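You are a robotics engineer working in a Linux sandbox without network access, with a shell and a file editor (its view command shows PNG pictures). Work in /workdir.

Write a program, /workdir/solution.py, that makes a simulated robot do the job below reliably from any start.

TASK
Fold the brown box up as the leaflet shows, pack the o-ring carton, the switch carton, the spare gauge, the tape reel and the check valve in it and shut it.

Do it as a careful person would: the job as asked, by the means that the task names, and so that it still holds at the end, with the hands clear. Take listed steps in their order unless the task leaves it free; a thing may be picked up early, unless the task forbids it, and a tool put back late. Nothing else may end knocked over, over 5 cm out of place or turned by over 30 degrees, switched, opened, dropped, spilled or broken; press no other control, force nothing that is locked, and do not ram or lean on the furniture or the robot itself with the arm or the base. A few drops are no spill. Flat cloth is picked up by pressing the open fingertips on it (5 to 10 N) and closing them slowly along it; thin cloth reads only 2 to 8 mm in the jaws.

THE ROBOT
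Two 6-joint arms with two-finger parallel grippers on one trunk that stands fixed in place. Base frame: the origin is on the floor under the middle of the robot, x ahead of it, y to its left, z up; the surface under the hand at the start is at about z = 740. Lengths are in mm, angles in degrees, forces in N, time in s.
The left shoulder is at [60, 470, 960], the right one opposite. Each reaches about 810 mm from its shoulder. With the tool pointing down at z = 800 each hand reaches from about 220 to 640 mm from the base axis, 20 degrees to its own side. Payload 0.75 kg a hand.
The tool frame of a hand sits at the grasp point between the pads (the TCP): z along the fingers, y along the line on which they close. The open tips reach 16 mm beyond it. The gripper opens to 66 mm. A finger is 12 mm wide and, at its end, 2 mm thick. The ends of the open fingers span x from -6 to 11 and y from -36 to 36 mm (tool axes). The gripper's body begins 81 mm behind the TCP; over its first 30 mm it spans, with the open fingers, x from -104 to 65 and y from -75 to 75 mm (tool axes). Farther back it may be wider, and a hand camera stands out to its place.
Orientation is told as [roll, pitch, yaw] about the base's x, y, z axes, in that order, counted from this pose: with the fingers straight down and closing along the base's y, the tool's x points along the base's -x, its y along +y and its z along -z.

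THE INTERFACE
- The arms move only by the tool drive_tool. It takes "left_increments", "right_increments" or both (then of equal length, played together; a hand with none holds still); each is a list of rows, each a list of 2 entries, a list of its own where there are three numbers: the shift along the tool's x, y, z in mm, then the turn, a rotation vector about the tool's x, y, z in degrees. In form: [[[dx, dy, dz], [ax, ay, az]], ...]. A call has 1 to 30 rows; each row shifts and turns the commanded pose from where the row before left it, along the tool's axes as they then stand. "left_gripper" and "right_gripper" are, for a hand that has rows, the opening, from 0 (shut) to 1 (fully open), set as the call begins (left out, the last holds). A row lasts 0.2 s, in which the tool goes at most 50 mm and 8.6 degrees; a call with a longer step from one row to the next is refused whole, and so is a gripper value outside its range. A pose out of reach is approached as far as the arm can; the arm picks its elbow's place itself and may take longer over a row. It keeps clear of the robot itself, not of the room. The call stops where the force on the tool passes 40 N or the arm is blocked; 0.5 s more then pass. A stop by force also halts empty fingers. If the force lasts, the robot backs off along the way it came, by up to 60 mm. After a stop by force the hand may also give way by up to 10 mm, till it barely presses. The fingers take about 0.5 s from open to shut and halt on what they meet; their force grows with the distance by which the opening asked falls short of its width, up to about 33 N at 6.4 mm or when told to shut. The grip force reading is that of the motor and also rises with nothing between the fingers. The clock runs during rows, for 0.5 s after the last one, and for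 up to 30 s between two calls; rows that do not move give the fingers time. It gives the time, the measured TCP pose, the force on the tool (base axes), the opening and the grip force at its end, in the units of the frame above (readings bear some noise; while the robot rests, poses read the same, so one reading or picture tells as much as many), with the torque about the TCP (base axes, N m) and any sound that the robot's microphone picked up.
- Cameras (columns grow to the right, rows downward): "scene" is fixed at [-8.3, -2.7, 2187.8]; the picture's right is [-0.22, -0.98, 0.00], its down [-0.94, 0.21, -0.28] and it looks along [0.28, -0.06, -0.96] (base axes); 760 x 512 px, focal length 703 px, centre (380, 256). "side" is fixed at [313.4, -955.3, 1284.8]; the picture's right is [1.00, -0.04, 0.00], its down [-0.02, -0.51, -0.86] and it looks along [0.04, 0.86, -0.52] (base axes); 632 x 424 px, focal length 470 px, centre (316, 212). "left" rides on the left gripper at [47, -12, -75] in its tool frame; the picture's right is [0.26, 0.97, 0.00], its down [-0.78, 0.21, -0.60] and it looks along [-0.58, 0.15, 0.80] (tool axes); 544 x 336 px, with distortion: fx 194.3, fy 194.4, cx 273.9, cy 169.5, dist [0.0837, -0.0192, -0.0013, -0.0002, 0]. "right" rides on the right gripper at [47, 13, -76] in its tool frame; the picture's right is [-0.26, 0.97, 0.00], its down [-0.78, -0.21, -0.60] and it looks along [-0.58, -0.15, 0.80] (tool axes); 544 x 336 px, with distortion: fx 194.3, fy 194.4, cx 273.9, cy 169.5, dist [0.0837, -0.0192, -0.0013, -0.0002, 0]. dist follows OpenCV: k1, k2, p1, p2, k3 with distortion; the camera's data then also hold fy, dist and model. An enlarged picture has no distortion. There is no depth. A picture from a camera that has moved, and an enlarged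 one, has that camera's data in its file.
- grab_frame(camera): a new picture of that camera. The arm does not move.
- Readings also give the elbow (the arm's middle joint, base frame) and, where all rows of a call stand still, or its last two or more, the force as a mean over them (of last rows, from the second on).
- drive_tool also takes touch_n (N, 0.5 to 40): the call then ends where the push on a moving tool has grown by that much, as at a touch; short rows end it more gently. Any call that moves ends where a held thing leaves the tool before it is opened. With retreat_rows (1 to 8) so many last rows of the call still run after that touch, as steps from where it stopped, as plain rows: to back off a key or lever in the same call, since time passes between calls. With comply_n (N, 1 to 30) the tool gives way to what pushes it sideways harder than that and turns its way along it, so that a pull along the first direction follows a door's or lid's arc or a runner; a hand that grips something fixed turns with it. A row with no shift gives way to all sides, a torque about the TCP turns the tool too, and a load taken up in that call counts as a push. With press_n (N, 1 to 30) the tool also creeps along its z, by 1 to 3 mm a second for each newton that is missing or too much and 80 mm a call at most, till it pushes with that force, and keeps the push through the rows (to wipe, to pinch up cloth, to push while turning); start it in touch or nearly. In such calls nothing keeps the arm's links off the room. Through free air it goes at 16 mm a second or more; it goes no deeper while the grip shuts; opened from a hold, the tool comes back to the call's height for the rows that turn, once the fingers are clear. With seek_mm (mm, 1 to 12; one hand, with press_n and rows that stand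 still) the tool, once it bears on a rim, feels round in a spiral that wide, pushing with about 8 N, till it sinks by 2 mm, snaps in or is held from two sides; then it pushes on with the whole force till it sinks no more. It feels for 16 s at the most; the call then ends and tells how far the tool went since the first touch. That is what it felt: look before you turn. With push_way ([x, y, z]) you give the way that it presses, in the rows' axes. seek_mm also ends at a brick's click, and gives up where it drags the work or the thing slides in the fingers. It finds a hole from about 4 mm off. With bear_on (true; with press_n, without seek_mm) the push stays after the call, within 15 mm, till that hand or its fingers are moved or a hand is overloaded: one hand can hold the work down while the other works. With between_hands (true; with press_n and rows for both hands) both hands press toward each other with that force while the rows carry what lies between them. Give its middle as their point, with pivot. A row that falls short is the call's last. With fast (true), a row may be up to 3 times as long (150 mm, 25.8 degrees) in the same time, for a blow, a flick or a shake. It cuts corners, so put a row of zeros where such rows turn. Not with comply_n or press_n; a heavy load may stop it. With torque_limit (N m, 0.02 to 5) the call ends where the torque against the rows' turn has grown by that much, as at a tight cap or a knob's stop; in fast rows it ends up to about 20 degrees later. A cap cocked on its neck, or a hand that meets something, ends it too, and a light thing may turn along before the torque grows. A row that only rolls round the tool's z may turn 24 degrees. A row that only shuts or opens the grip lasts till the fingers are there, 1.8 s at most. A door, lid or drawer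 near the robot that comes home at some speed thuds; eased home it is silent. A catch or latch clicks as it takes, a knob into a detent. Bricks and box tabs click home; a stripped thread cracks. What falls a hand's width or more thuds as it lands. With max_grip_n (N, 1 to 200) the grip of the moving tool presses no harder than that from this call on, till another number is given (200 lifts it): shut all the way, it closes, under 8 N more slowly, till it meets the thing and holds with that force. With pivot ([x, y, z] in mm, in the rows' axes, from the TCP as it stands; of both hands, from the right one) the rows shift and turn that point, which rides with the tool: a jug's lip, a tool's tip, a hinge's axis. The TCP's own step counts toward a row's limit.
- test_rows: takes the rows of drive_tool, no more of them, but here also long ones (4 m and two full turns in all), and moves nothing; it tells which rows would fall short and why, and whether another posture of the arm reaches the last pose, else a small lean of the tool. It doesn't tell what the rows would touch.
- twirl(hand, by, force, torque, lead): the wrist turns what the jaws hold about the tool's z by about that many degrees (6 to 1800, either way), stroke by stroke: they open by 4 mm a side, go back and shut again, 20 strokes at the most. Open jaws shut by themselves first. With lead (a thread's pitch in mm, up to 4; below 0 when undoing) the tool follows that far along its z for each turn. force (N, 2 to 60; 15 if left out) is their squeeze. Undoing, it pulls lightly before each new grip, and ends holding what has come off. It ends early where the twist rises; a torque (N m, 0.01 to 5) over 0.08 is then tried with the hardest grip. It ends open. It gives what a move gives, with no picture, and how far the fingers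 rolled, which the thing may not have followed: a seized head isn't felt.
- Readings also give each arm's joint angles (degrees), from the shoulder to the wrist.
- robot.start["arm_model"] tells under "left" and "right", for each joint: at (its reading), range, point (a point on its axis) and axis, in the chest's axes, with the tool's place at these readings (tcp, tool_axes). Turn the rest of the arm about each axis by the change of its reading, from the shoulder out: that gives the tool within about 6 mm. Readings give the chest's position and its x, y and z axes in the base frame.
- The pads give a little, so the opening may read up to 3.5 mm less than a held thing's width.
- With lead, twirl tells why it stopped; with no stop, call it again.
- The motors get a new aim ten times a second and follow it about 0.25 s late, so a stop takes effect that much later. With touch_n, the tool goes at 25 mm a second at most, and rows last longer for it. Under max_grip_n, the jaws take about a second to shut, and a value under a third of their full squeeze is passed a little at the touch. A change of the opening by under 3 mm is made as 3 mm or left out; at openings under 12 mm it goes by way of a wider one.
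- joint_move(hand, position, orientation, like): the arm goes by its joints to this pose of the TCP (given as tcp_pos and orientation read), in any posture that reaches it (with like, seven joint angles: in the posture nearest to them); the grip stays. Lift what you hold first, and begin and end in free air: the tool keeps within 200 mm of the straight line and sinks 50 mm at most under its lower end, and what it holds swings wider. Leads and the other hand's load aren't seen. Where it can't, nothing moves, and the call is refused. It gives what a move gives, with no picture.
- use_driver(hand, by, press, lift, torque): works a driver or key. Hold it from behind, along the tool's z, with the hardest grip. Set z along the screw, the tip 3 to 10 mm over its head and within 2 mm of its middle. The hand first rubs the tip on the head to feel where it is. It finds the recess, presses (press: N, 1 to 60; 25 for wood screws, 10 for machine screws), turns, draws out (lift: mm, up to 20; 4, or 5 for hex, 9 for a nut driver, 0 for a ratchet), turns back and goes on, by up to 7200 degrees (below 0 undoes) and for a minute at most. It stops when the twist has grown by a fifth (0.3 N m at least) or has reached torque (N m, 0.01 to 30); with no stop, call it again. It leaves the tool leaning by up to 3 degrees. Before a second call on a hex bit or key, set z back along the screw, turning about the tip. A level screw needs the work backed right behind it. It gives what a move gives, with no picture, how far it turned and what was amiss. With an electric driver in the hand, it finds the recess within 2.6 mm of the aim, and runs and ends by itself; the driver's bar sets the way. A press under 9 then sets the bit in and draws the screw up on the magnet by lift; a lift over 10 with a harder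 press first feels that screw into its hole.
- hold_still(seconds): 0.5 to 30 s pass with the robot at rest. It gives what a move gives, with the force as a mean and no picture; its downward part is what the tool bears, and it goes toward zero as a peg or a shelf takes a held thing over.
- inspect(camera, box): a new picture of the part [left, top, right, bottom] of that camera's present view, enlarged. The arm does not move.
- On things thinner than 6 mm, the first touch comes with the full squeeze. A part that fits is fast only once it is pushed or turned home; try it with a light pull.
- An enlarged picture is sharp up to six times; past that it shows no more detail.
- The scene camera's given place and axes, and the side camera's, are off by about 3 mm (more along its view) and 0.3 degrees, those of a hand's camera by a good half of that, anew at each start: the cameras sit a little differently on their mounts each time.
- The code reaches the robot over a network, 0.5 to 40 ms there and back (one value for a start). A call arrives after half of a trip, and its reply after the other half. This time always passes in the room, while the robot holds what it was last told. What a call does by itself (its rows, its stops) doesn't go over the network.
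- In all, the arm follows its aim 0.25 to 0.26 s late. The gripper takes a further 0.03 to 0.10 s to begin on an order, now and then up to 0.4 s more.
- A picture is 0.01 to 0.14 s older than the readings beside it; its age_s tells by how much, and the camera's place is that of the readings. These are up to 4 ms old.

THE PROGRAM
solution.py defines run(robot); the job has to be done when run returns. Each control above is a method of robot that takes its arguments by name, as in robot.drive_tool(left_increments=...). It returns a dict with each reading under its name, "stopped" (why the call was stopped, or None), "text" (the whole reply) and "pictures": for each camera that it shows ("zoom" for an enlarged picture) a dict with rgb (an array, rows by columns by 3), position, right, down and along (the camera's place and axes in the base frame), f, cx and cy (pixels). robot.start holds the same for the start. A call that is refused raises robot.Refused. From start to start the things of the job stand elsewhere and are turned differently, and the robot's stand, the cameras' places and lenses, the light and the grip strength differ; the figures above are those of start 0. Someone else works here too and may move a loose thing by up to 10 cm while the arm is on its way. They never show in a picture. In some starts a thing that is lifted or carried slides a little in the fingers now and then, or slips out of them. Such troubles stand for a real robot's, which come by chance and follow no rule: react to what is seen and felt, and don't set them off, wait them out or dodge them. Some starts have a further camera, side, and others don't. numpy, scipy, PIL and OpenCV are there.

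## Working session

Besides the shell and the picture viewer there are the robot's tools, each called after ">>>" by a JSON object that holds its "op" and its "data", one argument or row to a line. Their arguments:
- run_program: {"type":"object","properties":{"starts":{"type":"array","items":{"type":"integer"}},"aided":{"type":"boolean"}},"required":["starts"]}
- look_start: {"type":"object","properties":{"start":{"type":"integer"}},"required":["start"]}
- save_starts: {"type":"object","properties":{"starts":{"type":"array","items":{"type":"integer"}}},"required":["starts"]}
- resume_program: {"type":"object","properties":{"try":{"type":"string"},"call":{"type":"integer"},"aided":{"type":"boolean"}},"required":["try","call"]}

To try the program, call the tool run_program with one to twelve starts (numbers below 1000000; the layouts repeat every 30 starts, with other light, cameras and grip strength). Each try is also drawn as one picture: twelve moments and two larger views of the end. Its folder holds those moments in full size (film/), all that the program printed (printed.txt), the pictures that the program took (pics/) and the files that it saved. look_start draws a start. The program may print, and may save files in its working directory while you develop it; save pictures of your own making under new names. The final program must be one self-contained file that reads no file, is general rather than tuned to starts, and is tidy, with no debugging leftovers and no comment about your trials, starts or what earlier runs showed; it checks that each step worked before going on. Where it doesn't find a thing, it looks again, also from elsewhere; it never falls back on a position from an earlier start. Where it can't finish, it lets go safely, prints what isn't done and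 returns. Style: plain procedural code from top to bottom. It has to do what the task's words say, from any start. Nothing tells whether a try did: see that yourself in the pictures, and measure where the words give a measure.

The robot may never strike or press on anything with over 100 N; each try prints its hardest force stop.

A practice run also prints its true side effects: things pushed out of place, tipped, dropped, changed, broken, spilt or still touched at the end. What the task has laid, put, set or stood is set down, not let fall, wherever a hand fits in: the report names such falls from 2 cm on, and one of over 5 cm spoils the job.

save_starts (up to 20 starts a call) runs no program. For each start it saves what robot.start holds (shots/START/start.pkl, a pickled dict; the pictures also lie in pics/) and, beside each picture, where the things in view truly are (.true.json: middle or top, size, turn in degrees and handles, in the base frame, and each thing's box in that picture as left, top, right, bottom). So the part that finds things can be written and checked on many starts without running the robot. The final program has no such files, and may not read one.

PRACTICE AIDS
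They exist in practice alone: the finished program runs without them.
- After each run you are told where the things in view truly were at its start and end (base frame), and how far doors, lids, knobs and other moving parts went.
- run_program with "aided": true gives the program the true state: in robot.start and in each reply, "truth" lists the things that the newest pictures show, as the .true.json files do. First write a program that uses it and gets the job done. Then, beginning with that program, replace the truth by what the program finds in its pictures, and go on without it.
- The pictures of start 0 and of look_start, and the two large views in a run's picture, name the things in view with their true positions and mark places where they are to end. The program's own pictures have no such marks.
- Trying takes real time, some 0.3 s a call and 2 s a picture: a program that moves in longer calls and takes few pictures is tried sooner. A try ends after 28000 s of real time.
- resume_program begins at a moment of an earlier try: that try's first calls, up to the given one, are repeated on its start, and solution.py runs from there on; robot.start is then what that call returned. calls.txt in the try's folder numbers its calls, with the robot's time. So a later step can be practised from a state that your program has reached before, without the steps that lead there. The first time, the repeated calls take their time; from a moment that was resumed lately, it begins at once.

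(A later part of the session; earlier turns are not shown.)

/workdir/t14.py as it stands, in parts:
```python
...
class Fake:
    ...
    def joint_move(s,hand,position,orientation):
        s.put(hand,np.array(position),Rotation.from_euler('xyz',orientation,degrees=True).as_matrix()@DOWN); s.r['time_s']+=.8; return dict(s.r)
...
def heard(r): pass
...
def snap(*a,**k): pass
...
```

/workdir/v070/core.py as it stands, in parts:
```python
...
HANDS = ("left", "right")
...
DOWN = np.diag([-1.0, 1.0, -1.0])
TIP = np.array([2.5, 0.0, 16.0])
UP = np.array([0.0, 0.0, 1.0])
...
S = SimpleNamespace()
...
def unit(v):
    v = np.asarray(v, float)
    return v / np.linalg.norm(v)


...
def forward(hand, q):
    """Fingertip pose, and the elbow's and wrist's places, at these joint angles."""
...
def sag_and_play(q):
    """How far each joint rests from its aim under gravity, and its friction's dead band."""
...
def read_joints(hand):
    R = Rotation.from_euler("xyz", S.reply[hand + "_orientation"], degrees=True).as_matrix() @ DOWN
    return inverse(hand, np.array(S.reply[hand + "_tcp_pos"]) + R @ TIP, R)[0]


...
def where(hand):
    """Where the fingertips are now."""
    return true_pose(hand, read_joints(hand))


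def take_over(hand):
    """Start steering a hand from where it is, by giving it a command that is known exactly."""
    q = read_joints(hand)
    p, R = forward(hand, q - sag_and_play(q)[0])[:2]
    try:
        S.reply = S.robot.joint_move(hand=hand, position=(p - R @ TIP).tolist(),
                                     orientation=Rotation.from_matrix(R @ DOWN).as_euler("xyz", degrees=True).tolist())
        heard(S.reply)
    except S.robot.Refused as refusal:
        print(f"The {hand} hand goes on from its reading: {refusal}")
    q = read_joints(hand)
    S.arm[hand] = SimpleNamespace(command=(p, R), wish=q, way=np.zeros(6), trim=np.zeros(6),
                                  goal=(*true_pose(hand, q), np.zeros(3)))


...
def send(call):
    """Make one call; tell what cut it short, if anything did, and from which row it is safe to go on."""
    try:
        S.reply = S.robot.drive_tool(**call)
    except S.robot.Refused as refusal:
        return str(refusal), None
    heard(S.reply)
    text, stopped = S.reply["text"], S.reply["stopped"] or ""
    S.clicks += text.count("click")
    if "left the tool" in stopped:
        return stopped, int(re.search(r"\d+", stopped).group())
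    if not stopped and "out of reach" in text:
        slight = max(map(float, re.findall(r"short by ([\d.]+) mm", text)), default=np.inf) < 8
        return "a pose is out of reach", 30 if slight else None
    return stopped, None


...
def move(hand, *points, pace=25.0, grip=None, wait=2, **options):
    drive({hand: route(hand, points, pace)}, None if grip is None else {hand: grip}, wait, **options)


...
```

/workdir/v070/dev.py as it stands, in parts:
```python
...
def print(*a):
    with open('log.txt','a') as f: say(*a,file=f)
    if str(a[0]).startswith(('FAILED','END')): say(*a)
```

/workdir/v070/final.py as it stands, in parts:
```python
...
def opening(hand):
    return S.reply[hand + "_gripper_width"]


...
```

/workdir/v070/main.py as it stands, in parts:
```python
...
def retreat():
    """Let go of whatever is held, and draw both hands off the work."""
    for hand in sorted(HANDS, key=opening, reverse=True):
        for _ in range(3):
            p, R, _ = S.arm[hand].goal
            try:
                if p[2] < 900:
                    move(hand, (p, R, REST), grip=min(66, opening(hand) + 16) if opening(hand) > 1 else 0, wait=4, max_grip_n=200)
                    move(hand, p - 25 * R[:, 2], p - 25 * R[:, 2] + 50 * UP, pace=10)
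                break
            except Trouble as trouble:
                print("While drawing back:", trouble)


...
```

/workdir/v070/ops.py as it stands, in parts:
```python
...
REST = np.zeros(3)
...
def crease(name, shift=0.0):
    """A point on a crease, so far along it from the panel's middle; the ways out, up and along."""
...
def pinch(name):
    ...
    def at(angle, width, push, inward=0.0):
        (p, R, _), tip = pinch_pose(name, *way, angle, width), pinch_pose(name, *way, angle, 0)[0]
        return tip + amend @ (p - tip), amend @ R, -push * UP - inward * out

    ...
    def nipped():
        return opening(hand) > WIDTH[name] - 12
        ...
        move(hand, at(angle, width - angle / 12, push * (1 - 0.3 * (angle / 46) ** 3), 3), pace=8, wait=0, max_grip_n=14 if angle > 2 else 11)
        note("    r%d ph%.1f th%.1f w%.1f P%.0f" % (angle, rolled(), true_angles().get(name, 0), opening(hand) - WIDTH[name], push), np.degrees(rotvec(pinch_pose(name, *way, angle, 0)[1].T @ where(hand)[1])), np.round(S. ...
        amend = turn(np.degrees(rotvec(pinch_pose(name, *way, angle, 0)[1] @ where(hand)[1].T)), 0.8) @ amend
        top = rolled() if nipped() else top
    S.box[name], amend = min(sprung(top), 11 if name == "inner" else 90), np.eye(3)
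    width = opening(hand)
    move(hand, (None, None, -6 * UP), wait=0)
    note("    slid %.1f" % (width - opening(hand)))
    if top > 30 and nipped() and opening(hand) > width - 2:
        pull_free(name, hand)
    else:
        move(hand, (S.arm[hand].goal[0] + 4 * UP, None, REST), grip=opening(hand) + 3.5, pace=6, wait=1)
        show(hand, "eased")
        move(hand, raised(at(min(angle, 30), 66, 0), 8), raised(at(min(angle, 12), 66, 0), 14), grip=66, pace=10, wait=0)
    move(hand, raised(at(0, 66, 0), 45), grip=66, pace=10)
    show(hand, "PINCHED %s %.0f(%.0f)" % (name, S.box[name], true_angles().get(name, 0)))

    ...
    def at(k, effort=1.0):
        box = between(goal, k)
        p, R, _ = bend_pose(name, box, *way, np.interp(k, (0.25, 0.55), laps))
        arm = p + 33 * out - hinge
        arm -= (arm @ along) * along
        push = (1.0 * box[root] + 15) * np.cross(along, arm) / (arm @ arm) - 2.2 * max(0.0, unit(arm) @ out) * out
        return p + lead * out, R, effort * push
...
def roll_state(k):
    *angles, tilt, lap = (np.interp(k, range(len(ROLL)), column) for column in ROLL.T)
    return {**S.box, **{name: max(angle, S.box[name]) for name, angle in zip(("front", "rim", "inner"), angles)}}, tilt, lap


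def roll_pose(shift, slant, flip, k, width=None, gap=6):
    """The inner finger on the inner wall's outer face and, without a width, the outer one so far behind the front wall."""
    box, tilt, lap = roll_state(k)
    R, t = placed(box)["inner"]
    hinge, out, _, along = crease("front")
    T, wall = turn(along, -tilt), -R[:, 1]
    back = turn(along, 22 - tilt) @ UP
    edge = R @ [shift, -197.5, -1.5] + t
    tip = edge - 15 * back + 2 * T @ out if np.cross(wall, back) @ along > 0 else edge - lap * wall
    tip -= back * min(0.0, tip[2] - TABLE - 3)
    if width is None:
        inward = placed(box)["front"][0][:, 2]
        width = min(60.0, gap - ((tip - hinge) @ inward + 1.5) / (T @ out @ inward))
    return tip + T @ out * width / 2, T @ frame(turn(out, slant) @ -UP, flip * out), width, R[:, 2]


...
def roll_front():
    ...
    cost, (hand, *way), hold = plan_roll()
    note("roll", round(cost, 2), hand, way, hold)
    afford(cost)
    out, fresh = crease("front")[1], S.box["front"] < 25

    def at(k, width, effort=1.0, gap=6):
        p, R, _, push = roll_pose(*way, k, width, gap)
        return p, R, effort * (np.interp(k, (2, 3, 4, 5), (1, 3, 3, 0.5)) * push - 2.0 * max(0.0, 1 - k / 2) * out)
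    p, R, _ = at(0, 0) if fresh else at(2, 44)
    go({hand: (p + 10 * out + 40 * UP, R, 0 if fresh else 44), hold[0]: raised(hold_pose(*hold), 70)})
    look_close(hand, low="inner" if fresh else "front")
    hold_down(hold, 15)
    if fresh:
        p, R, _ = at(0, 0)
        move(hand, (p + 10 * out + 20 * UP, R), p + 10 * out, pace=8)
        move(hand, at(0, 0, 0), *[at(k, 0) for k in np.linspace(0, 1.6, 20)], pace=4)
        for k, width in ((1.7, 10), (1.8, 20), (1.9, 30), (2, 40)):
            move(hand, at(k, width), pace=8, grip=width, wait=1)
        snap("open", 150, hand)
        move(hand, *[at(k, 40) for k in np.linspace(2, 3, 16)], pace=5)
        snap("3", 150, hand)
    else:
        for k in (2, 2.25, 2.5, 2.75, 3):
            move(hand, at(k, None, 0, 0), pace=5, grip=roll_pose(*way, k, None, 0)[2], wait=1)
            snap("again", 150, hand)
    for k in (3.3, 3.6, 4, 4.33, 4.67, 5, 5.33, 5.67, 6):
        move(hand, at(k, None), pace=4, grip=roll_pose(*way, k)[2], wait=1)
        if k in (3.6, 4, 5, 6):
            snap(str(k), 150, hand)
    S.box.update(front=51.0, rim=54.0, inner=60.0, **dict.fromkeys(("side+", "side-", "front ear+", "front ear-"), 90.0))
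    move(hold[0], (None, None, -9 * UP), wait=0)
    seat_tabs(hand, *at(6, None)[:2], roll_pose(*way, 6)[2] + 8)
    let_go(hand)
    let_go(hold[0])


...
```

```bash
cd /workdir; for f in runs/06[569]_*/log.txt runs/070_*/log.txt; do awk -v f=${f:5:11} '/^pinch flap/{on=1} on&&/r42|slid|^guard|^eased|^pulled|^PINCHED|!!/{s=$0; sub(/d \[[^]]*\] rot \[[^]]*\]/,"",s); o=o" ; "s} on&&/^PINCHED/{print f,o; o=""; on=0}' $f | sed 's/  */ /g' | cut -c1-330; done
```

```text
066_start10 ; eased r F [-0.4 -1. -0.8] w 40.6 0.0 | flap=21 box [ 373. 32. 741. -179.] ; PINCHED flap 18(20) r F [ 2.3 1.2 -2. ] w 65.7 0.1 | 
066_start14 ; eased r F [-0.3 0.5 -0.7] w 40.9 0.0 | BE+=93 flap=24 box [ 376. 33. 741. -179.] ; PINCHED flap 18(24) r F [ 2.9 1.7 -1.6] w 65.9 0.0 | 
066_start15 ; eased r F [ 1.5 1.9 -0.6] w 44.7 0.1 | flap=24 box [386. 34. 741. 178.] ; PINCHED flap 18(22) r F [ 2.1 1.4 -1.8] w 65.7 0.1 | flap=22 box [385. 34. 741. 178.]
066_start16 ; eased r F [ 1. 0.8 -1.3] w 38.8 0.1 | flap=23 box [384. 31. 741. 180.] ; PINCHED flap 18(22) r F [ 2.7 1.9 -1.4] w 65.7 0.1 | 
066_start17 ; !! stopped in row 4 (right hand): the held thing left the tool; the commanded pose is now the measured one ; eased r F [ 2.2 2.2 -1.3] w 27.2 0.2 | flap=17 box [377. 43. 741. 180.] ; PINCHED flap 18(17) r F [ 2.1 1.8 -1.5] w 66.0 0.1 | box [378. 47. 741. 180.]
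066_start2/ ; eased r F [ 0.9 1.4 -1.5] w 39.6 0.0 | flap=23 box [383. 33. 741. 180.] ; PINCHED flap 18(23) r F [ 2.6 1.7 -1.6] w 65.6 0.0 | 
066_start5/ ; eased l F [ 0.1 0.1 -0.2] w 39.8 0.0 | flap=24 box [375. -40. 741. -1.] ; PINCHED flap 18(22) l F [ 2.6 -1.8 -1.3] w 65.8 0.0 | flap=22 box [375. -40. 742. -1.]
066_start7/ ; eased l F [ 1.9 -1. -0.8] w 41.3 0.1 | flap=21 box [391. -34. 741. 2.] ; PINCHED flap 18(16) l F [ 2.5 -1.4 -1. ] w 66.0 0.1 | flap=16 box [391. -37. 741. 3.]
069_start1/ ; r42 ph42.1 th45.7 w-2.3 P14 [ 0.1 -0.5 -1. ] [ 2. -11. 26.] ; slid 3.4 ; eased r F [ 0.3 0. -0.4] w 42.5 0.0 | flap=21 box [385. 36. 741. 179.] ; PINCHED flap 16(20) r F [ 2.8 1.8 -1.4] w 65.6 0.1 | box [385. 36. 741. 178.]
069_start12 ; r42 ph42.2 th46.0 w-2.4 P13 [ 0.2 -0.8 -1.1] [ 2. -10. 23.] ; slid 4.9 ; eased r F [ 0.4 0.3 -1.2] w 42.1 0.2 | flap=21 box [386. 33. 741. 179.] ; PINCHED flap 16(20) r F [ 2.5 1.9 -1.4] w 66.0 0.0 | flap=20 box [386. 36. 742. 179.]
069_start13 ; r42 ph42.1 th45.6 w-2.5 P14 [ 0.1 -0.3 -1.2] [ -1. -12. 27.] ; slid 4.0 ; eased r F [ 1. -0.2 -0.7] w 42.0 0.2 | flap=20 box [384. 33. 741. 180.] ; PINCHED flap 16(20) r F [ 2.4 2. -1.4] w 66.0 0.0 | box [384. 35. 741. 180.]
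069_start15 ; r42 ph42.5 th46.3 w-2.4 P13 [ 0.5 -0.8 -1. ] [ 3. -8. 25.] ; slid 4.0 ; eased r F [ 1.2 1.6 -0.7] w 42.1 0.1 | flap=21 box [386. 36. 741. 178.] ; PINCHED flap 17(17) r F [ 2.7 1.2 -1. ] w 66.0 0.0 | flap=17 box [386. 37. 741. 178.]
069_start16 ; r42 ph42.7 th46.2 w-2.6 P15 [ 0.7 -0.6 -1. ] [ 2. -11. 24.] ; slid 6.6 ; eased r F [ 2.1 1.1 -1.6] w 39.1 0.1 | flap=21 box [ 379. 26. 741. -179.] ; PINCHED flap 17(21) r F [ 2.4 1.3 -1.7] w 66.0 0.1 | box [ 379. 27. 741. -179.]
069_start18 ; r42 ph42.1 th45.9 w-2.4 P14 [ 0.1 -0.9 -1.3] [ 2. -10. 26.] ; !! stopped in row 3 (right hand): the held thing left the tool; the commanded pose is now the measured one ; slid 17.9 ; eased r F [ 2.4 1.7 -2.2] w 28.1 0.1 | flap=15 box [380. 31. 741. 180.] ; PINCHED flap 16(15) r F [ 2.4 1.5 -1.3] w 66.0 0.1 | BE+=94
069_start19 ; r42 ph42.5 th46.2 w-2.3 P13 [ 0.5 -1. -1.5] [ 2. -9. 24.] ; slid 3.5 ; eased r F [ 0.3 0.4 -0.7] w 42.6 0.1 | flap=21 box [380. 32. 741. 180.] ; PINCHED flap 17(16) r F [ 2.9 2.2 -1.4] w 65.6 0.0 | flap=16 box [380. 36. 741. 180.]
069_start3/ ; r42 ph42.2 th45.9 w-2.4 P14 [ 0.2 -0.7 -1.3] [ 2. -9. 25.] ; slid 3.2 ; eased r F [ 1.4 1. -1. ] w 41.9 0.1 | flap=20 box [384. 32. 741. 180.] ; PINCHED flap 16(18) r F [ 2.9 1.6 -1.2] w 65.9 0.0 | flap=18 box [384. 35. 741. 180.]
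069_start4/ ; r42 ph42.7 th47.1 w-2.4 P14 [-0.7 -0.8 1.1] [ 3. 10. 26.] ; slid 2.1 ; eased l F [ 0.4 -1.2 -1.3] w 43.9 0.0 | flap=21 box [378. -29. 741. 0.] ; PINCHED flap 17(18) l F [ 2.3 -1.5 -1.8] w 66.0 0.1 | flap=18 box [378. -31. 742. 0.]
069_start9/ ; r42 ph42.3 th45.7 w-2.3 P14 [ 0.3 -0.6 -1.2] [ 0. -12. 24.] ; slid 2.6 ; eased r F [ 1.3 0.8 -1.5] w 43.7 0.1 | flap=21 box [385. 37. 741. 180.] ; PINCHED flap 17(21) r F [ 2.5 2. -2. ] w 65.5 0.1 | box [385. 40. 742. 180.]
070_start0/ ; r42 ph42.1 th45.6 w-2.5 P15 [ 0.1 -0.6 -0.9] [ 2. -11. 24.] ; !! stopped in row 3 (right hand): the held thing left the tool; the commanded pose is now the measured one ; slid 17.1 ; eased r F [ 1.2 1.2 -2.3] w 28.8 0.1 | flap=14 box [ 365. 24. 741. -179.] ; PINCHED flap 16(14) r F [ 2.8 1.8 -1.7] w 65.7 0.1 | 
070_start35 ; r42 ph42.8 th46.3 w-2.6 P15 [-0.8 -0.8 1. ] [ 2. 11. 25.] ; slid 3.0 ; eased l F [ 1. -0.9 -0.7] w 42.6 0.1 | flap=22 box [377. -35. 741. -1.] ; PINCHED flap 17(22) l F [ 3.1 -1.6 -1.3] w 65.7 0.0 | box [377. -37. 742. -1.]
070_start36 ; r42 ph42.0 th45.4 w-2.4 P13 [ 0. -0.3 -0.7] [ 1. -12. 24.] ; slid 3.5 ; eased r F [ 1.7 1.3 -1.7] w 41.6 0.0 | flap=20 box [ 378. 32. 741. -179.] ; PINCHED flap 16(20) r F [ 2.7 1.8 -1.6] w 65.6 0.2 | box [ 378. 34. 742. -179.]
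070_start38 ; r42 ph41.6 th45.4 w-3.0 P16 [-0.4 -0.5 -1.1] [ 2. -12. 25.] ; slid 6.2 ; eased r F [-0.4 -0.5 -0.4] w 38.4 0.1 | flap=21 box [383. 29. 742. 180.] ; PINCHED flap 16(21) r F [ 2.8 2. -1.3] w 66.0 0.0 | box [ 382. 31. 742. -180.]
070_start40 ; r42 ph41.9 th45.4 w-2.5 P13 [-0.1 -0.6 -0.9] [ 1. -10. 26.] ; slid 3.6 ; eased r F [ 0.2 1.6 -1.5] w 41.6 0.1 | flap=20 box [ 383. 31. 741. -179.] ; PINCHED flap 16(18) r F [ 2.3 1.6 -1.8] w 66.0 0.0 | flap=18 box [ 383. 35. 742. -180.]
070_start44 ; r42 ph41.9 th45.7 w-2.5 P15 [-0.1 -0.8 -1.2] [ 2. -11. 24.] ; slid 7.5 ; eased r F [ 1.8 0.4 -1.4] w 38.3 0.0 | flap=21 box [376. 40. 741. 179.] ; PINCHED flap 16(21) r F [ 2.8 1.6 -1.6] w 66.0 0.0 | box [376. 41. 741. 179.]
```

```bash
cd /workdir; grep -n -B3 -A4 "^guard (" runs/06*/log.txt | cut -c1-200 | head -60; grep -h "slid" runs/069_*/log.txt runs/070_*/log.txt | wc -l; for f in runs/069_*/log.txt runs/070_*/log.txt; do awk '/^pinch /{n=$2} /slid/{print n, $2}' $f; done | sort -k1,1 -k2,2n | awk '{a[$1]=a[$1]" "$2} END{for(k in a) print k,a[k]}'
```

```text
214
wing+  3.1 5.4 16.6 16.7 16.8 16.9 17.0 17.0 17.0 17.0 17.1 17.1 17.6 17.6 17.7 17.8 17.9 18.0 18.1 18.4 18.6 18.9
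side-  -2.2 -2.0 -1.9 -1.4 -1.4 -1.1 -1.1 -1.1 -0.8 -0.8 -0.8 -0.7 -0.6 -0.6 -0.3 -0.3 0.0 0.0 0.2 2.2 2.2 2.7 2.9 2.9 3.0 3.0 3.1 3.2 4.1 4.3 4.6 6.1 6.5 6.6 7.0 7.0 7.4 7.6 7.6 7.7 8.1 8.9 9.3 10.2 11.6 14.8 15.0 15.0 22.9 23.6 23.7 23.8 24.0 25.0 25.1 25.6 25.9
inner  1.8 3.0 5.6 5.7 6.9 7.4 7.8 8.3 12.0 14.0 14.9 16.3 17.0 18.6 19.6 20.0 22.9 23.1 23.1 23.3 23.4 23.9 25.5 26.3
was  check r
wing-  -2.4 -2.1 -1.9 -1.6 -1.5 -1.2 0.1 2.1 3.3 6.9 7.3 8.6 9.3 9.7 10.0 16.1 16.5 16.5 16.6 16.9 17.0 17.0 17.3 17.4 17.4 17.6 17.8 18.7
side+  -1.8 -1.4 -1.0 -0.9 0.3 1.2 1.2 1.7 2.0 2.2 3.2 3.9 3.9 4.0 5.4 5.7 5.9 6.2 6.3 6.4 7.2 7.5 7.6 7.8 7.8 8.1 8.1 8.4 8.4 8.7 9.0 9.0 9.6 9.6 10.2 10.5 10.5 10.6 11.4 12.0 14.8 15.4 18.5 20.4 23.1 24.1 24.2 24.3 24.4 24.6 24.8 24.8 24.9 24.9 25.3
flap  check r r spare 0.7 0.8 0.8 1.8 1.9 1.9 2.1 2.6 3.0 3.2 3.4 3.5 3.5 3.6 4.0 4.0 4.9 6.2 6.6 7.5 17.1 17.9
```

```bash
cd /workdir; tail -32 runs/070_start49/calls.txt | tr '\n' ';'; echo; grep -c "other arm" runs/06[5-9]_*/log.txt runs/070_*/log.txt | grep -v ":0"; grep -h "out of reach" runs/069_*/log.txt runs/070_*/log.txt | cut -c1-200; ls runs/070_start49/film; sed -n '/^def look_over/,/^def park/p' see.py; grep -h "^guard" runs/069_*/log.txt runs/070_*/log.txt | cut -c1-170 | head -70
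```

```text
730 1636.8 s drive_tool;731 1639.6 s drive_tool;732 1645.9 s drive_tool;733 1647.4 s drive_tool;734 1648.3 s drive_tool;735 1649.0 s drive_tool;736 1650.0 s drive_tool;737 1650.9 s drive_tool;738 1651.8 s drive_tool;739 1653.5 s drive_tool;740 1654.4 s drive_tool;741 1655.2 s drive_tool;742 1656.6 s drive_tool;743 1663.4 s drive_tool;744 1664.1 s joint_move;745 1665.4 s joint_move;746 1666.7 s drive_tool;747 1667.5 s joint_move;748 1668.2 s joint_move;749 1668.9 s drive_tool;750 1673.2 s joint_move;751 1673.9 s joint_move;752 1675.7 s drive_tool;753 1676.6 s drive_tool;754 1681.4 s joint_move;755 1682.7 s drive_tool;756 1684.3 s drive_tool;757 1686.8 s drive_tool;758 1690.4 s drive_tool;759 1691.1 s joint_move;760 1691.9 s joint_move;761 1691.9 s inspect;
runs/069_start17/log.txt:1
runs/070_start32/log.txt:3
runs/070_start37/log.txt:1
runs/070_start41/log.txt:3
runs/070_start46/log.txt:4
runs/070_start49/log.txt:5
  !! left hand out of reach, approached as far as the arm can: row 8 (row 8: the arm would meet the robot's body; short by 3.0 mm and 0.0 degrees)
bend was stopped: a pose is out of reach
  !! left hand out of reach, approached as far as the arm can: row 10 (row 10: the arm would meet the robot's body; short by 7.0 mm and 1.0 degrees)
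pinch was stopped: a pose is out of reach
  !! left hand out of reach, approached as far as the arm can: row 29 (row 29: the arm would meet the other arm; short by 23.0 mm and 2.0 degrees)
pinch was stopped: a pose is out of reach
  !! right hand out of reach, approached as far as the arm can: row 6 (row 6: the arm would meet the robot's body; short by 4.0 mm and 0.0 degrees)
bend was stopped: a pose is out of reach
  !! left hand out of reach, approached as far as the arm can: row 2 (row 2: the arm would meet the robot's body; short by 3.0 mm and 0.0 degrees)
pinch was stopped: a pose is out of reach
  !! left hand out of reach, approached as far as the arm can: row 5 (row 5: the arm would meet the robot's body; short by 4.0 mm and 0.0 degrees)
  !! left hand out of reach, approached as far as the arm can: row 4 (row 4: the arm would meet the robot's body; short by 7.0 mm and 1.0 degrees)
  !! right hand out of reach, approached as far as the arm can: row 2 (row 2: the arm would meet the other arm; short by 6.0 mm and 0.0 degrees)
  !! right hand out of reach, approached as far as the arm can: row 30 (row 30: the arm would meet the other arm; short by 15.0 mm and 1.0 degrees)
pinch was stopped: a pose is out of reach
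  !! left hand out of reach, approached as far as the arm can: row 29 (row 29: the arm would meet the other arm; short by 6.0 mm and 0.0 degrees)
  !! right hand out of reach, approached as far as the arm can: row 1 (row 1: the arm would meet the other arm; short by 8.0 mm and 1.0 degrees)
pinch was stopped: a pose is out of reach
  !! left hand out of reach, approached as far as the arm can: row 8 (row 8: the arm would meet the other arm; short by 8.0 mm and 0.0 degrees)
While drawing back: a pose is out of reach
  !! left hand out of reach, approached as far as the arm can: row 2 (row 2: the arm would meet the other arm; short by 20.0 mm and 1.0 degrees)
pinch was stopped: a pose is out of reach
  !! right hand out of reach, approached as far as the arm can: row 1 (row 1: the arm would meet the other arm; short by 10.0 mm and 1.0 degrees)
While drawing back: a pose is out of reach
  !! right hand out of reach, approached as far as the arm can: row 1 (row 1: the arm would meet the other arm; short by 11.0 mm and 1.0 degrees)
While drawing back: a pose is out of reach
  !! right hand out of reach, approached as far as the arm can: row 1 (row 1: the arm would meet the other arm; short by 10.0 mm and 1.0 degrees)
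While drawing back: a pose is out of reach
  !! left hand out of reach, approached as far as the arm can: row 29 (row 29: the arm would meet the other arm; short by 4.0 mm and 0.0 degrees)
  !! right hand out of reach, approached as far as the arm can: row 1 (row 1: the arm would meet the other arm; short by 9.0 mm and 1.0 degrees)
  !! left hand out of reach, approached as far as the arm can: row 1 (row 1: the arm would meet the other arm; short by 17.0 mm and 1.0 degrees)
  !! right hand out of reach, approached as far as the arm can: row 1 (row 1: the arm would meet the other arm; short by 12.0 mm and 2.0 degrees)
pinch was stopped: a pose is out of reach
  !! right hand out of reach, approached as far as the arm can: row 2 (row 2: the arm would meet the other arm; short by 3.0 mm and 0.0 degrees)
  !! right hand out of reach, approached as far as the arm can: row 15 (row 15: joint 6 at its end (1 is at the shoulder); short by 14.0 mm and 2.0 degrees)
<run_path>.Trouble: a pose is out of reach
FAILED creasing the lid's wings and flap a pose is out of reach
00_0s.png
01_48s.png
02_120s.png
03_175s.png
04_255s.png
05_471s.png
06_593s.png
07_825s.png
08_1016s.png
09_1250s.png
10_1575s.png
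11_1692s.png
def look_over(*changed):
    """With the hands out of the way, see from above where the box lies and how these folds stand."""
    park()
    best = locate()
    if best[0] < 1.1:
        search_box(scene_view())
        best = max(best, locate(), key=lambda found: found[0])
    quality, S.box, view = best
    if quality < 0.6:
        raise Trouble("the box is not to be seen")
    if changed:
        views = [view, overhead(changed, 150)]
        for name in changed:
            scan(views, name, -70 if "ear" in name else 0.01, 126 if "ear" in name else 100)
        fit_box(views, {"x": 2, "y": 2, "yaw": 1, **dict.fromkeys(changed, 0.5)}, (4, 3, 2))


def look_close(hand, low=None):
    """Bring a hand and the box to agree, by the hand's own camera; a panel that lies low may be off."""
    view, folds = hand_view(hand), {name: S.box[name] for name in list(PANELS)[1:]}
    if not in_place(view):
        raise Trouble("the box is not where it was seen")
    spreads = {name: 8 if name == low else 1 for name, angle in folds.items() if angle or name == low}
    fit_box([view], {"x": 1.5, "y": 1.5, "yaw": 0.4, **spreads}, (10, 6, 4, 3))
    S.box.update(folds)


def seen(views, cameras, slack=None, agree=None, box=None):
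    pass


def finger_slip(hand, views):
    """How far a hand's camera sits off its stated place, from the outline of the open fingertips."""
    points, along = [], []
    for s in (1, -1):
        corners = np.array([(10.1, s * 45.2, -22), (6.5, s * 33, 0), (-4, s * 33, 0), (-11.8, s * 35.1, -22)])
        for a, b in zip(corners, corners[1:]):
            points += list(np.linspace(a, b, 12)[2:-2])
            along += [s * unit(a - b)] * 8
    points, picture, (axes, eye) = np.array(points), views[0].picture, S.mount[hand]
    bright = np.max([view.picture["rgb"].max(2) for view in views], 0).astype(np.float32)
    dark = np.clip(1.25 - 1.5 * bright / np.median(bright[:100]), 0, 1)
    slip = np.zeros(3)
    for reach in (14, 8, 4, 3):
        pixels, normal = normals(picture, (axes, eye + slip), points, np.array(along))
        pixels, good = edge_near(dark, pixels, normal, reach)
        slip = least_squares(lambda d: np.r_[((project(picture, (axes, eye + d), points) - pixels) * normal).sum(1)[good], d / 8],
                             slip, loss="soft_l1", f_scale=0.5).x
    return slip


def park(hands=HANDS):
guard 2.03 ('left', 84, 151, 40, 45, 0)
guard 16.03 ('left', 84, 151, 0, 35, -90)
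guard 4.47 ('right', 0, 70, 40, 45, 90)
guard r d [-3.4 -0.2 -1.5] rot [-3.5 -4.9  5.6] F [ 1.6  7.4 35. ] w 0.0 25.4 | rim=8 inner=36 box [403. -12. 741. 177.]
guard 3.01 ('right', -84, 70, 20, 35, 0)
guard r d [-3.2 -0.   1.8] rot [-2.3 -2.1  2.9] F [ 6.   9.1 26.1] w 0.0 19.2 | S-=50 box [388. 113. 741. 177.]
guard ('left', 84, 151, 20, 35, 0)
guard ('right', -84, 151, 0, 35, 90)
guard ('left', 84, 151, 0, 35, -90)
guard ('left', 84, 151, 20, 35, 0)
guard ('left', 84, 151, 0, 35, -90)
```

```bash
cd /workdir; python3 - <<'E'
import re
def sub(f,a,b):
    s=open(f).read(); assert s.count(a)==1,(f,a,s.count(a)); open(f,'w').write(s.replace(a,b))
sub('ops.py','''def roll_pose(shift, slant, flip, k, width=None, gap=6):
    """The inner finger on the inner wall's outer face and, without a width, the outer one so far behind the front wall."""
    box, tilt, lap = roll_state(k)
''','''def roll_pose(shift, slant, flip, k, width=None, gap=6, lap=None):
    """The inner finger on the inner wall's outer face and, without a width, the outer one so far behind the front wall."""
    box, tilt, usual = roll_state(k)
''')
sub('ops.py',"else edge - lap * wall","else edge - (lap or usual) * wall")
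sub('ops.py','''    def at(k, width, effort=1.0, gap=6):
        p, R, _, push = roll_pose(*way, k, width, gap)
''','''    def at(k, width, effort=1.0, gap=6, lap=None):
        p, R, _, push = roll_pose(*way, k, width, gap, lap)
''')
sub('ops.py',"at(0, 0) if fresh else at(2, 44)","at(0, 0) if fresh else at(2, 44, lap=39)")
sub('ops.py','''        snap("3", 150, hand)
    else:
        for k in (2, 2.25, 2.5, 2.75, 3):
            move(hand, at(k, None, 0, 0), pace=5, grip=roll_pose(*way, k, None, 0)[2], wait=1)
''','''        snap("3", 150, hand)
        if (where(hand)[0] - S.arm[hand].goal[0]) @ unit(UP - out) > 4.5:
            print("The fingertip sticks on the inner wall; it is set anew, nearer to the crease.")
            move(hand, *[at(k, 40, 0, lap=26) for k in np.linspace(3, 1.6, 14)], at(1.6, 40, 0, lap=39), pace=5)
            snap("free", 150, hand)
            move(hand, *[at(k, 40, lap=39) for k in np.linspace(1.6, 3, 20)], pace=5)
            snap("3", 150, hand)
    else:
        move(hand, at(2, 44, 0, lap=39), pace=6)
        for k in (2, 2.25, 2.5, 2.75, 3):
            move(hand, at(k, None, 0, 0, 39), pace=5, grip=roll_pose(*way, k, None, 0, 39)[2], wait=1)
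''')
sub('ops.py','''    if top > 30 and nipped() and opening(hand) > width - 2:''','''    if name != "flap" and top > 30 and nipped() and opening(hand) > width - 2:''')
sub('core.py','''def take_over(hand):
    """Start steering a hand from where it is, by giving it a command that is known exactly."""
    q = read_joints(hand)
    p, R = forward(hand, q - sag_and_play(q)[0])[:2]
    try:
        S.reply = S.robot.joint_move(hand=hand, position=(p - R @ TIP).tolist(),
                                     orientation=Rotation.from_matrix(R @ DOWN).as_euler("xyz", degrees=True).tolist())
        heard(S.reply)
''','''def take_over(hand, hemmed_in=False):
    """Start steering a hand from where it is; where the arm has room, give it a command that is known exactly."""
    q = read_joints(hand)
    p, R = forward(hand, q - sag_and_play(q)[0])[:2]
    angles = Rotation.from_matrix(R @ DOWN).as_euler("xyz", degrees=True)
    try:
        if not hemmed_in:
            S.reply = S.robot.joint_move(hand=hand, position=(p - R @ TIP).tolist(), orientation=angles.tolist())
            heard(S.reply)
''')
sub('core.py','''    if "left the tool" in stopped:
''','''    if "meet the other arm" in text:
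        return "the arms would meet", None
    if "left the tool" in stopped:
''')
sub('core.py','''            take_over(hand)
        halts += 1''','''            take_over(hand, "arms would meet" in stopped)
        halts += 1''')
sub('main.py','''    for hand in sorted(HANDS, key=opening, reverse=True):
        for _ in range(3):
            p, R, _ = S.arm[hand].goal
            try:
                if p[2] < 900:
                    move(hand, (p, R, REST), grip=min(66, opening(hand) + 16) if opening(hand) > 1 else 0, wait=4, max_grip_n=200)
                    move(hand, p - 25 * R[:, 2], p - 25 * R[:, 2] + 50 * UP, pace=10)
                break
            except Trouble as trouble:
                print("While drawing back:", trouble)
''','''    low = [hand for hand in sorted(HANDS, key=opening, reverse=True) if S.arm[hand].goal[0][2] < 900]
    for hand in low * 3:
        if hand not in low:
            continue
        p, R, _ = S.arm[hand].goal
        try:
            wider = min(66, opening(hand) + 16) if opening(hand) > 1 else 0
            move(hand, (p, R, REST), grip=wider, wait=4, max_grip_n=200)
            move(hand, p - 25 * R[:, 2], p - 25 * R[:, 2] + 50 * UP, pace=10)
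            low.remove(hand)
        except Trouble as trouble:
            print("While drawing back:", trouble)
''')
E
grep -h "joints allow" runs/070_start49/printed.txt | head -3; grep -rh "other arm" runs/070_start49/calls.txt | head; cat mkfinal.py; cat t14.py | head -60; ls runs/070_start49 | grep -v look
```

```text
import re,sys
HEAD='''"""Fold a die-cut card box with two arms, pack five things in it and shut it.

Lengths are in mm, angles in degrees and forces in N, all in the base frame unless said otherwise.
A pose is a place of the fingertips with the tool's axes; S holds what is known of the robot and the table.
"""
'''
TITLES={'box':'The box, and how to fit it to pictures','plan':'Choosing poses that are within reach and clear of things','see':'Looking at the box',
 'find':'Finding the things','ops':'Folding','pack':'Moving the things','lid':'The lid','main':'The job'}
out=HEAD
for f in 'core box plan see find ops pack lid main'.split():
    s=open(f+'.py').read().strip('\n')+'\n'
    s=re.sub(r'def (heard|seen|seen_things)\(.*\):\n    pass\n*','',s)
    s=re.sub(r' +if (angle|k) in \([^)]*\):\n +snap\(.*\n','',s)
    s=re.sub(r'(?m)^ +(note|show|snap|seen|seen_things|heard)\(.*\n','',s)
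    s=s.replace(' or forced(name, height)','')
    if f=='core': s=s.replace('def unit(v):','# ---- Moving the arms ----\n\ndef unit(v):')
    else: s='\n\n# ---- %s ----\n\n'%TITLES[f]+s
    out+=s.rstrip('\n')+'\n'
compile(out,'final','exec')
open(sys.argv[1],'w').write(out)
exec(open('/workdir/t5.py').read().split("if __name__")[0])
import sys
class Fake:
    Refused=KeyError
    def __init__(s,start):
        s.start=start; s.r={k:v for k,v in start.items() if k not in('pictures','truth')}; s.r['text']=''; s.r['stopped']=None; s.cmd={}; s.t=0; s.minw=0
    def put(s,h,p,R):
        s.cmd[h]=(p,R); q=inverse(h,p+R@TIP,R)[0]; p,R=forward(h,q+sag_and_play(q)[0])[:2]
        s.r[h+'_tcp_pos']=p-R@TIP; s.r[h+'_orientation']=Rotation.from_matrix(R@DOWN).as_euler('xyz',degrees=True); s.r[h+'_contact_force']=[0,0,20]
    def joint_move(s,hand,position,orientation):
        s.put(hand,np.array(position),Rotation.from_euler('xyz',orientation,degrees=True).as_matrix()@DOWN); s.r['time_s']+=.8; return dict(s.r)
    def drive_tool(s,**a):
        for h in HANDS:
            if h+'_increments' in a:
                p,R=s.cmd[h]; rows=a[h+'_increments']; assert 0<len(rows)<=30
                for d,w in rows:
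                    if np.linalg.norm(d)>50 or np.linalg.norm(w)>8.6: say('LONG ROW',h,np.linalg.norm(d),np.linalg.norm(w),sys._getframe(2).f_code.co_name,sys._getframe(3).f_code.co_name)
                    p=p+R@d; R=R@turn(w,1)
                s.put(h,p,R); n=len(rows)
            if h+'_gripper' in a:
                assert h+'_increments' in a and 0<=a[h+'_gripper']<=1, a[h+'_gripper']
                fn=[sys._getframe(k).f_code.co_name for k in (2,3,4)]
                s.r[h+'_gripper_width']=max(66*a[h+'_gripper'],55 if 'pinch' in fn or 'pull_free' in fn else 3 if 'lift_lid' in fn else THINGS[sys._getframe(4).f_locals['name']][0][1] if fn[2]=='carry' else 8 if 'seat_tabs' in fn else 0)
        s.r['time_s']+=.5+.2*n; return dict(s.r,text='heard: click, click' if 'seat_tabs' in [sys._getframe(k).f_code.co_name for k in (2,3,4)] else '')
def heard(r): pass
def show(*a): pass
def snap(*a,**k): pass
def angles(): return ''
def note(*a):
    if a[0].split()[0] not in ('lack','seen') and not a[0].startswith('    '): say('   ',*[str(x).replace('np.float64','')[:60] for x in a[:7]])
def look_over(*c):
    park()
    for n in c:
        if 'side' in n and S.box[n]>80 and len(c)==3: S.box.update({k:-40 for k in c[1:]}); S.box[n]=91
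def look_close(*a,**k): pass
def find_things(): park()
def hand_view(h): return None
def in_place(v): return True
def scene_view(*a): return None
FL=[(90.,93.),(86.,78.),(51.,54.)]*9
def fit_lid(v): S.box.update(zip(('back','lid'),FL.pop()))
def refine(v,name,found,half): return (.9,*found[1:])
for st in map(int,sys.argv[1:]):
    start=pickle.load(open(f'shots/{st}/start.pkl','rb')); begin(Fake(start)); layout(st); park(); say('=====',st)
    for what,step in STEPS[1:]:
        t0=time.time(); step(); say('##',what,round(S.reply['time_s']),'cpu',round(time.time()-t0))
calls.txt
film
film.png
log.txt
pics
printed.txt
snap01.png
solution.py
state_f4.pkl
state_s0.pkl
state_s1.pkl
state_s2.pkl
state_s3.pkl
```

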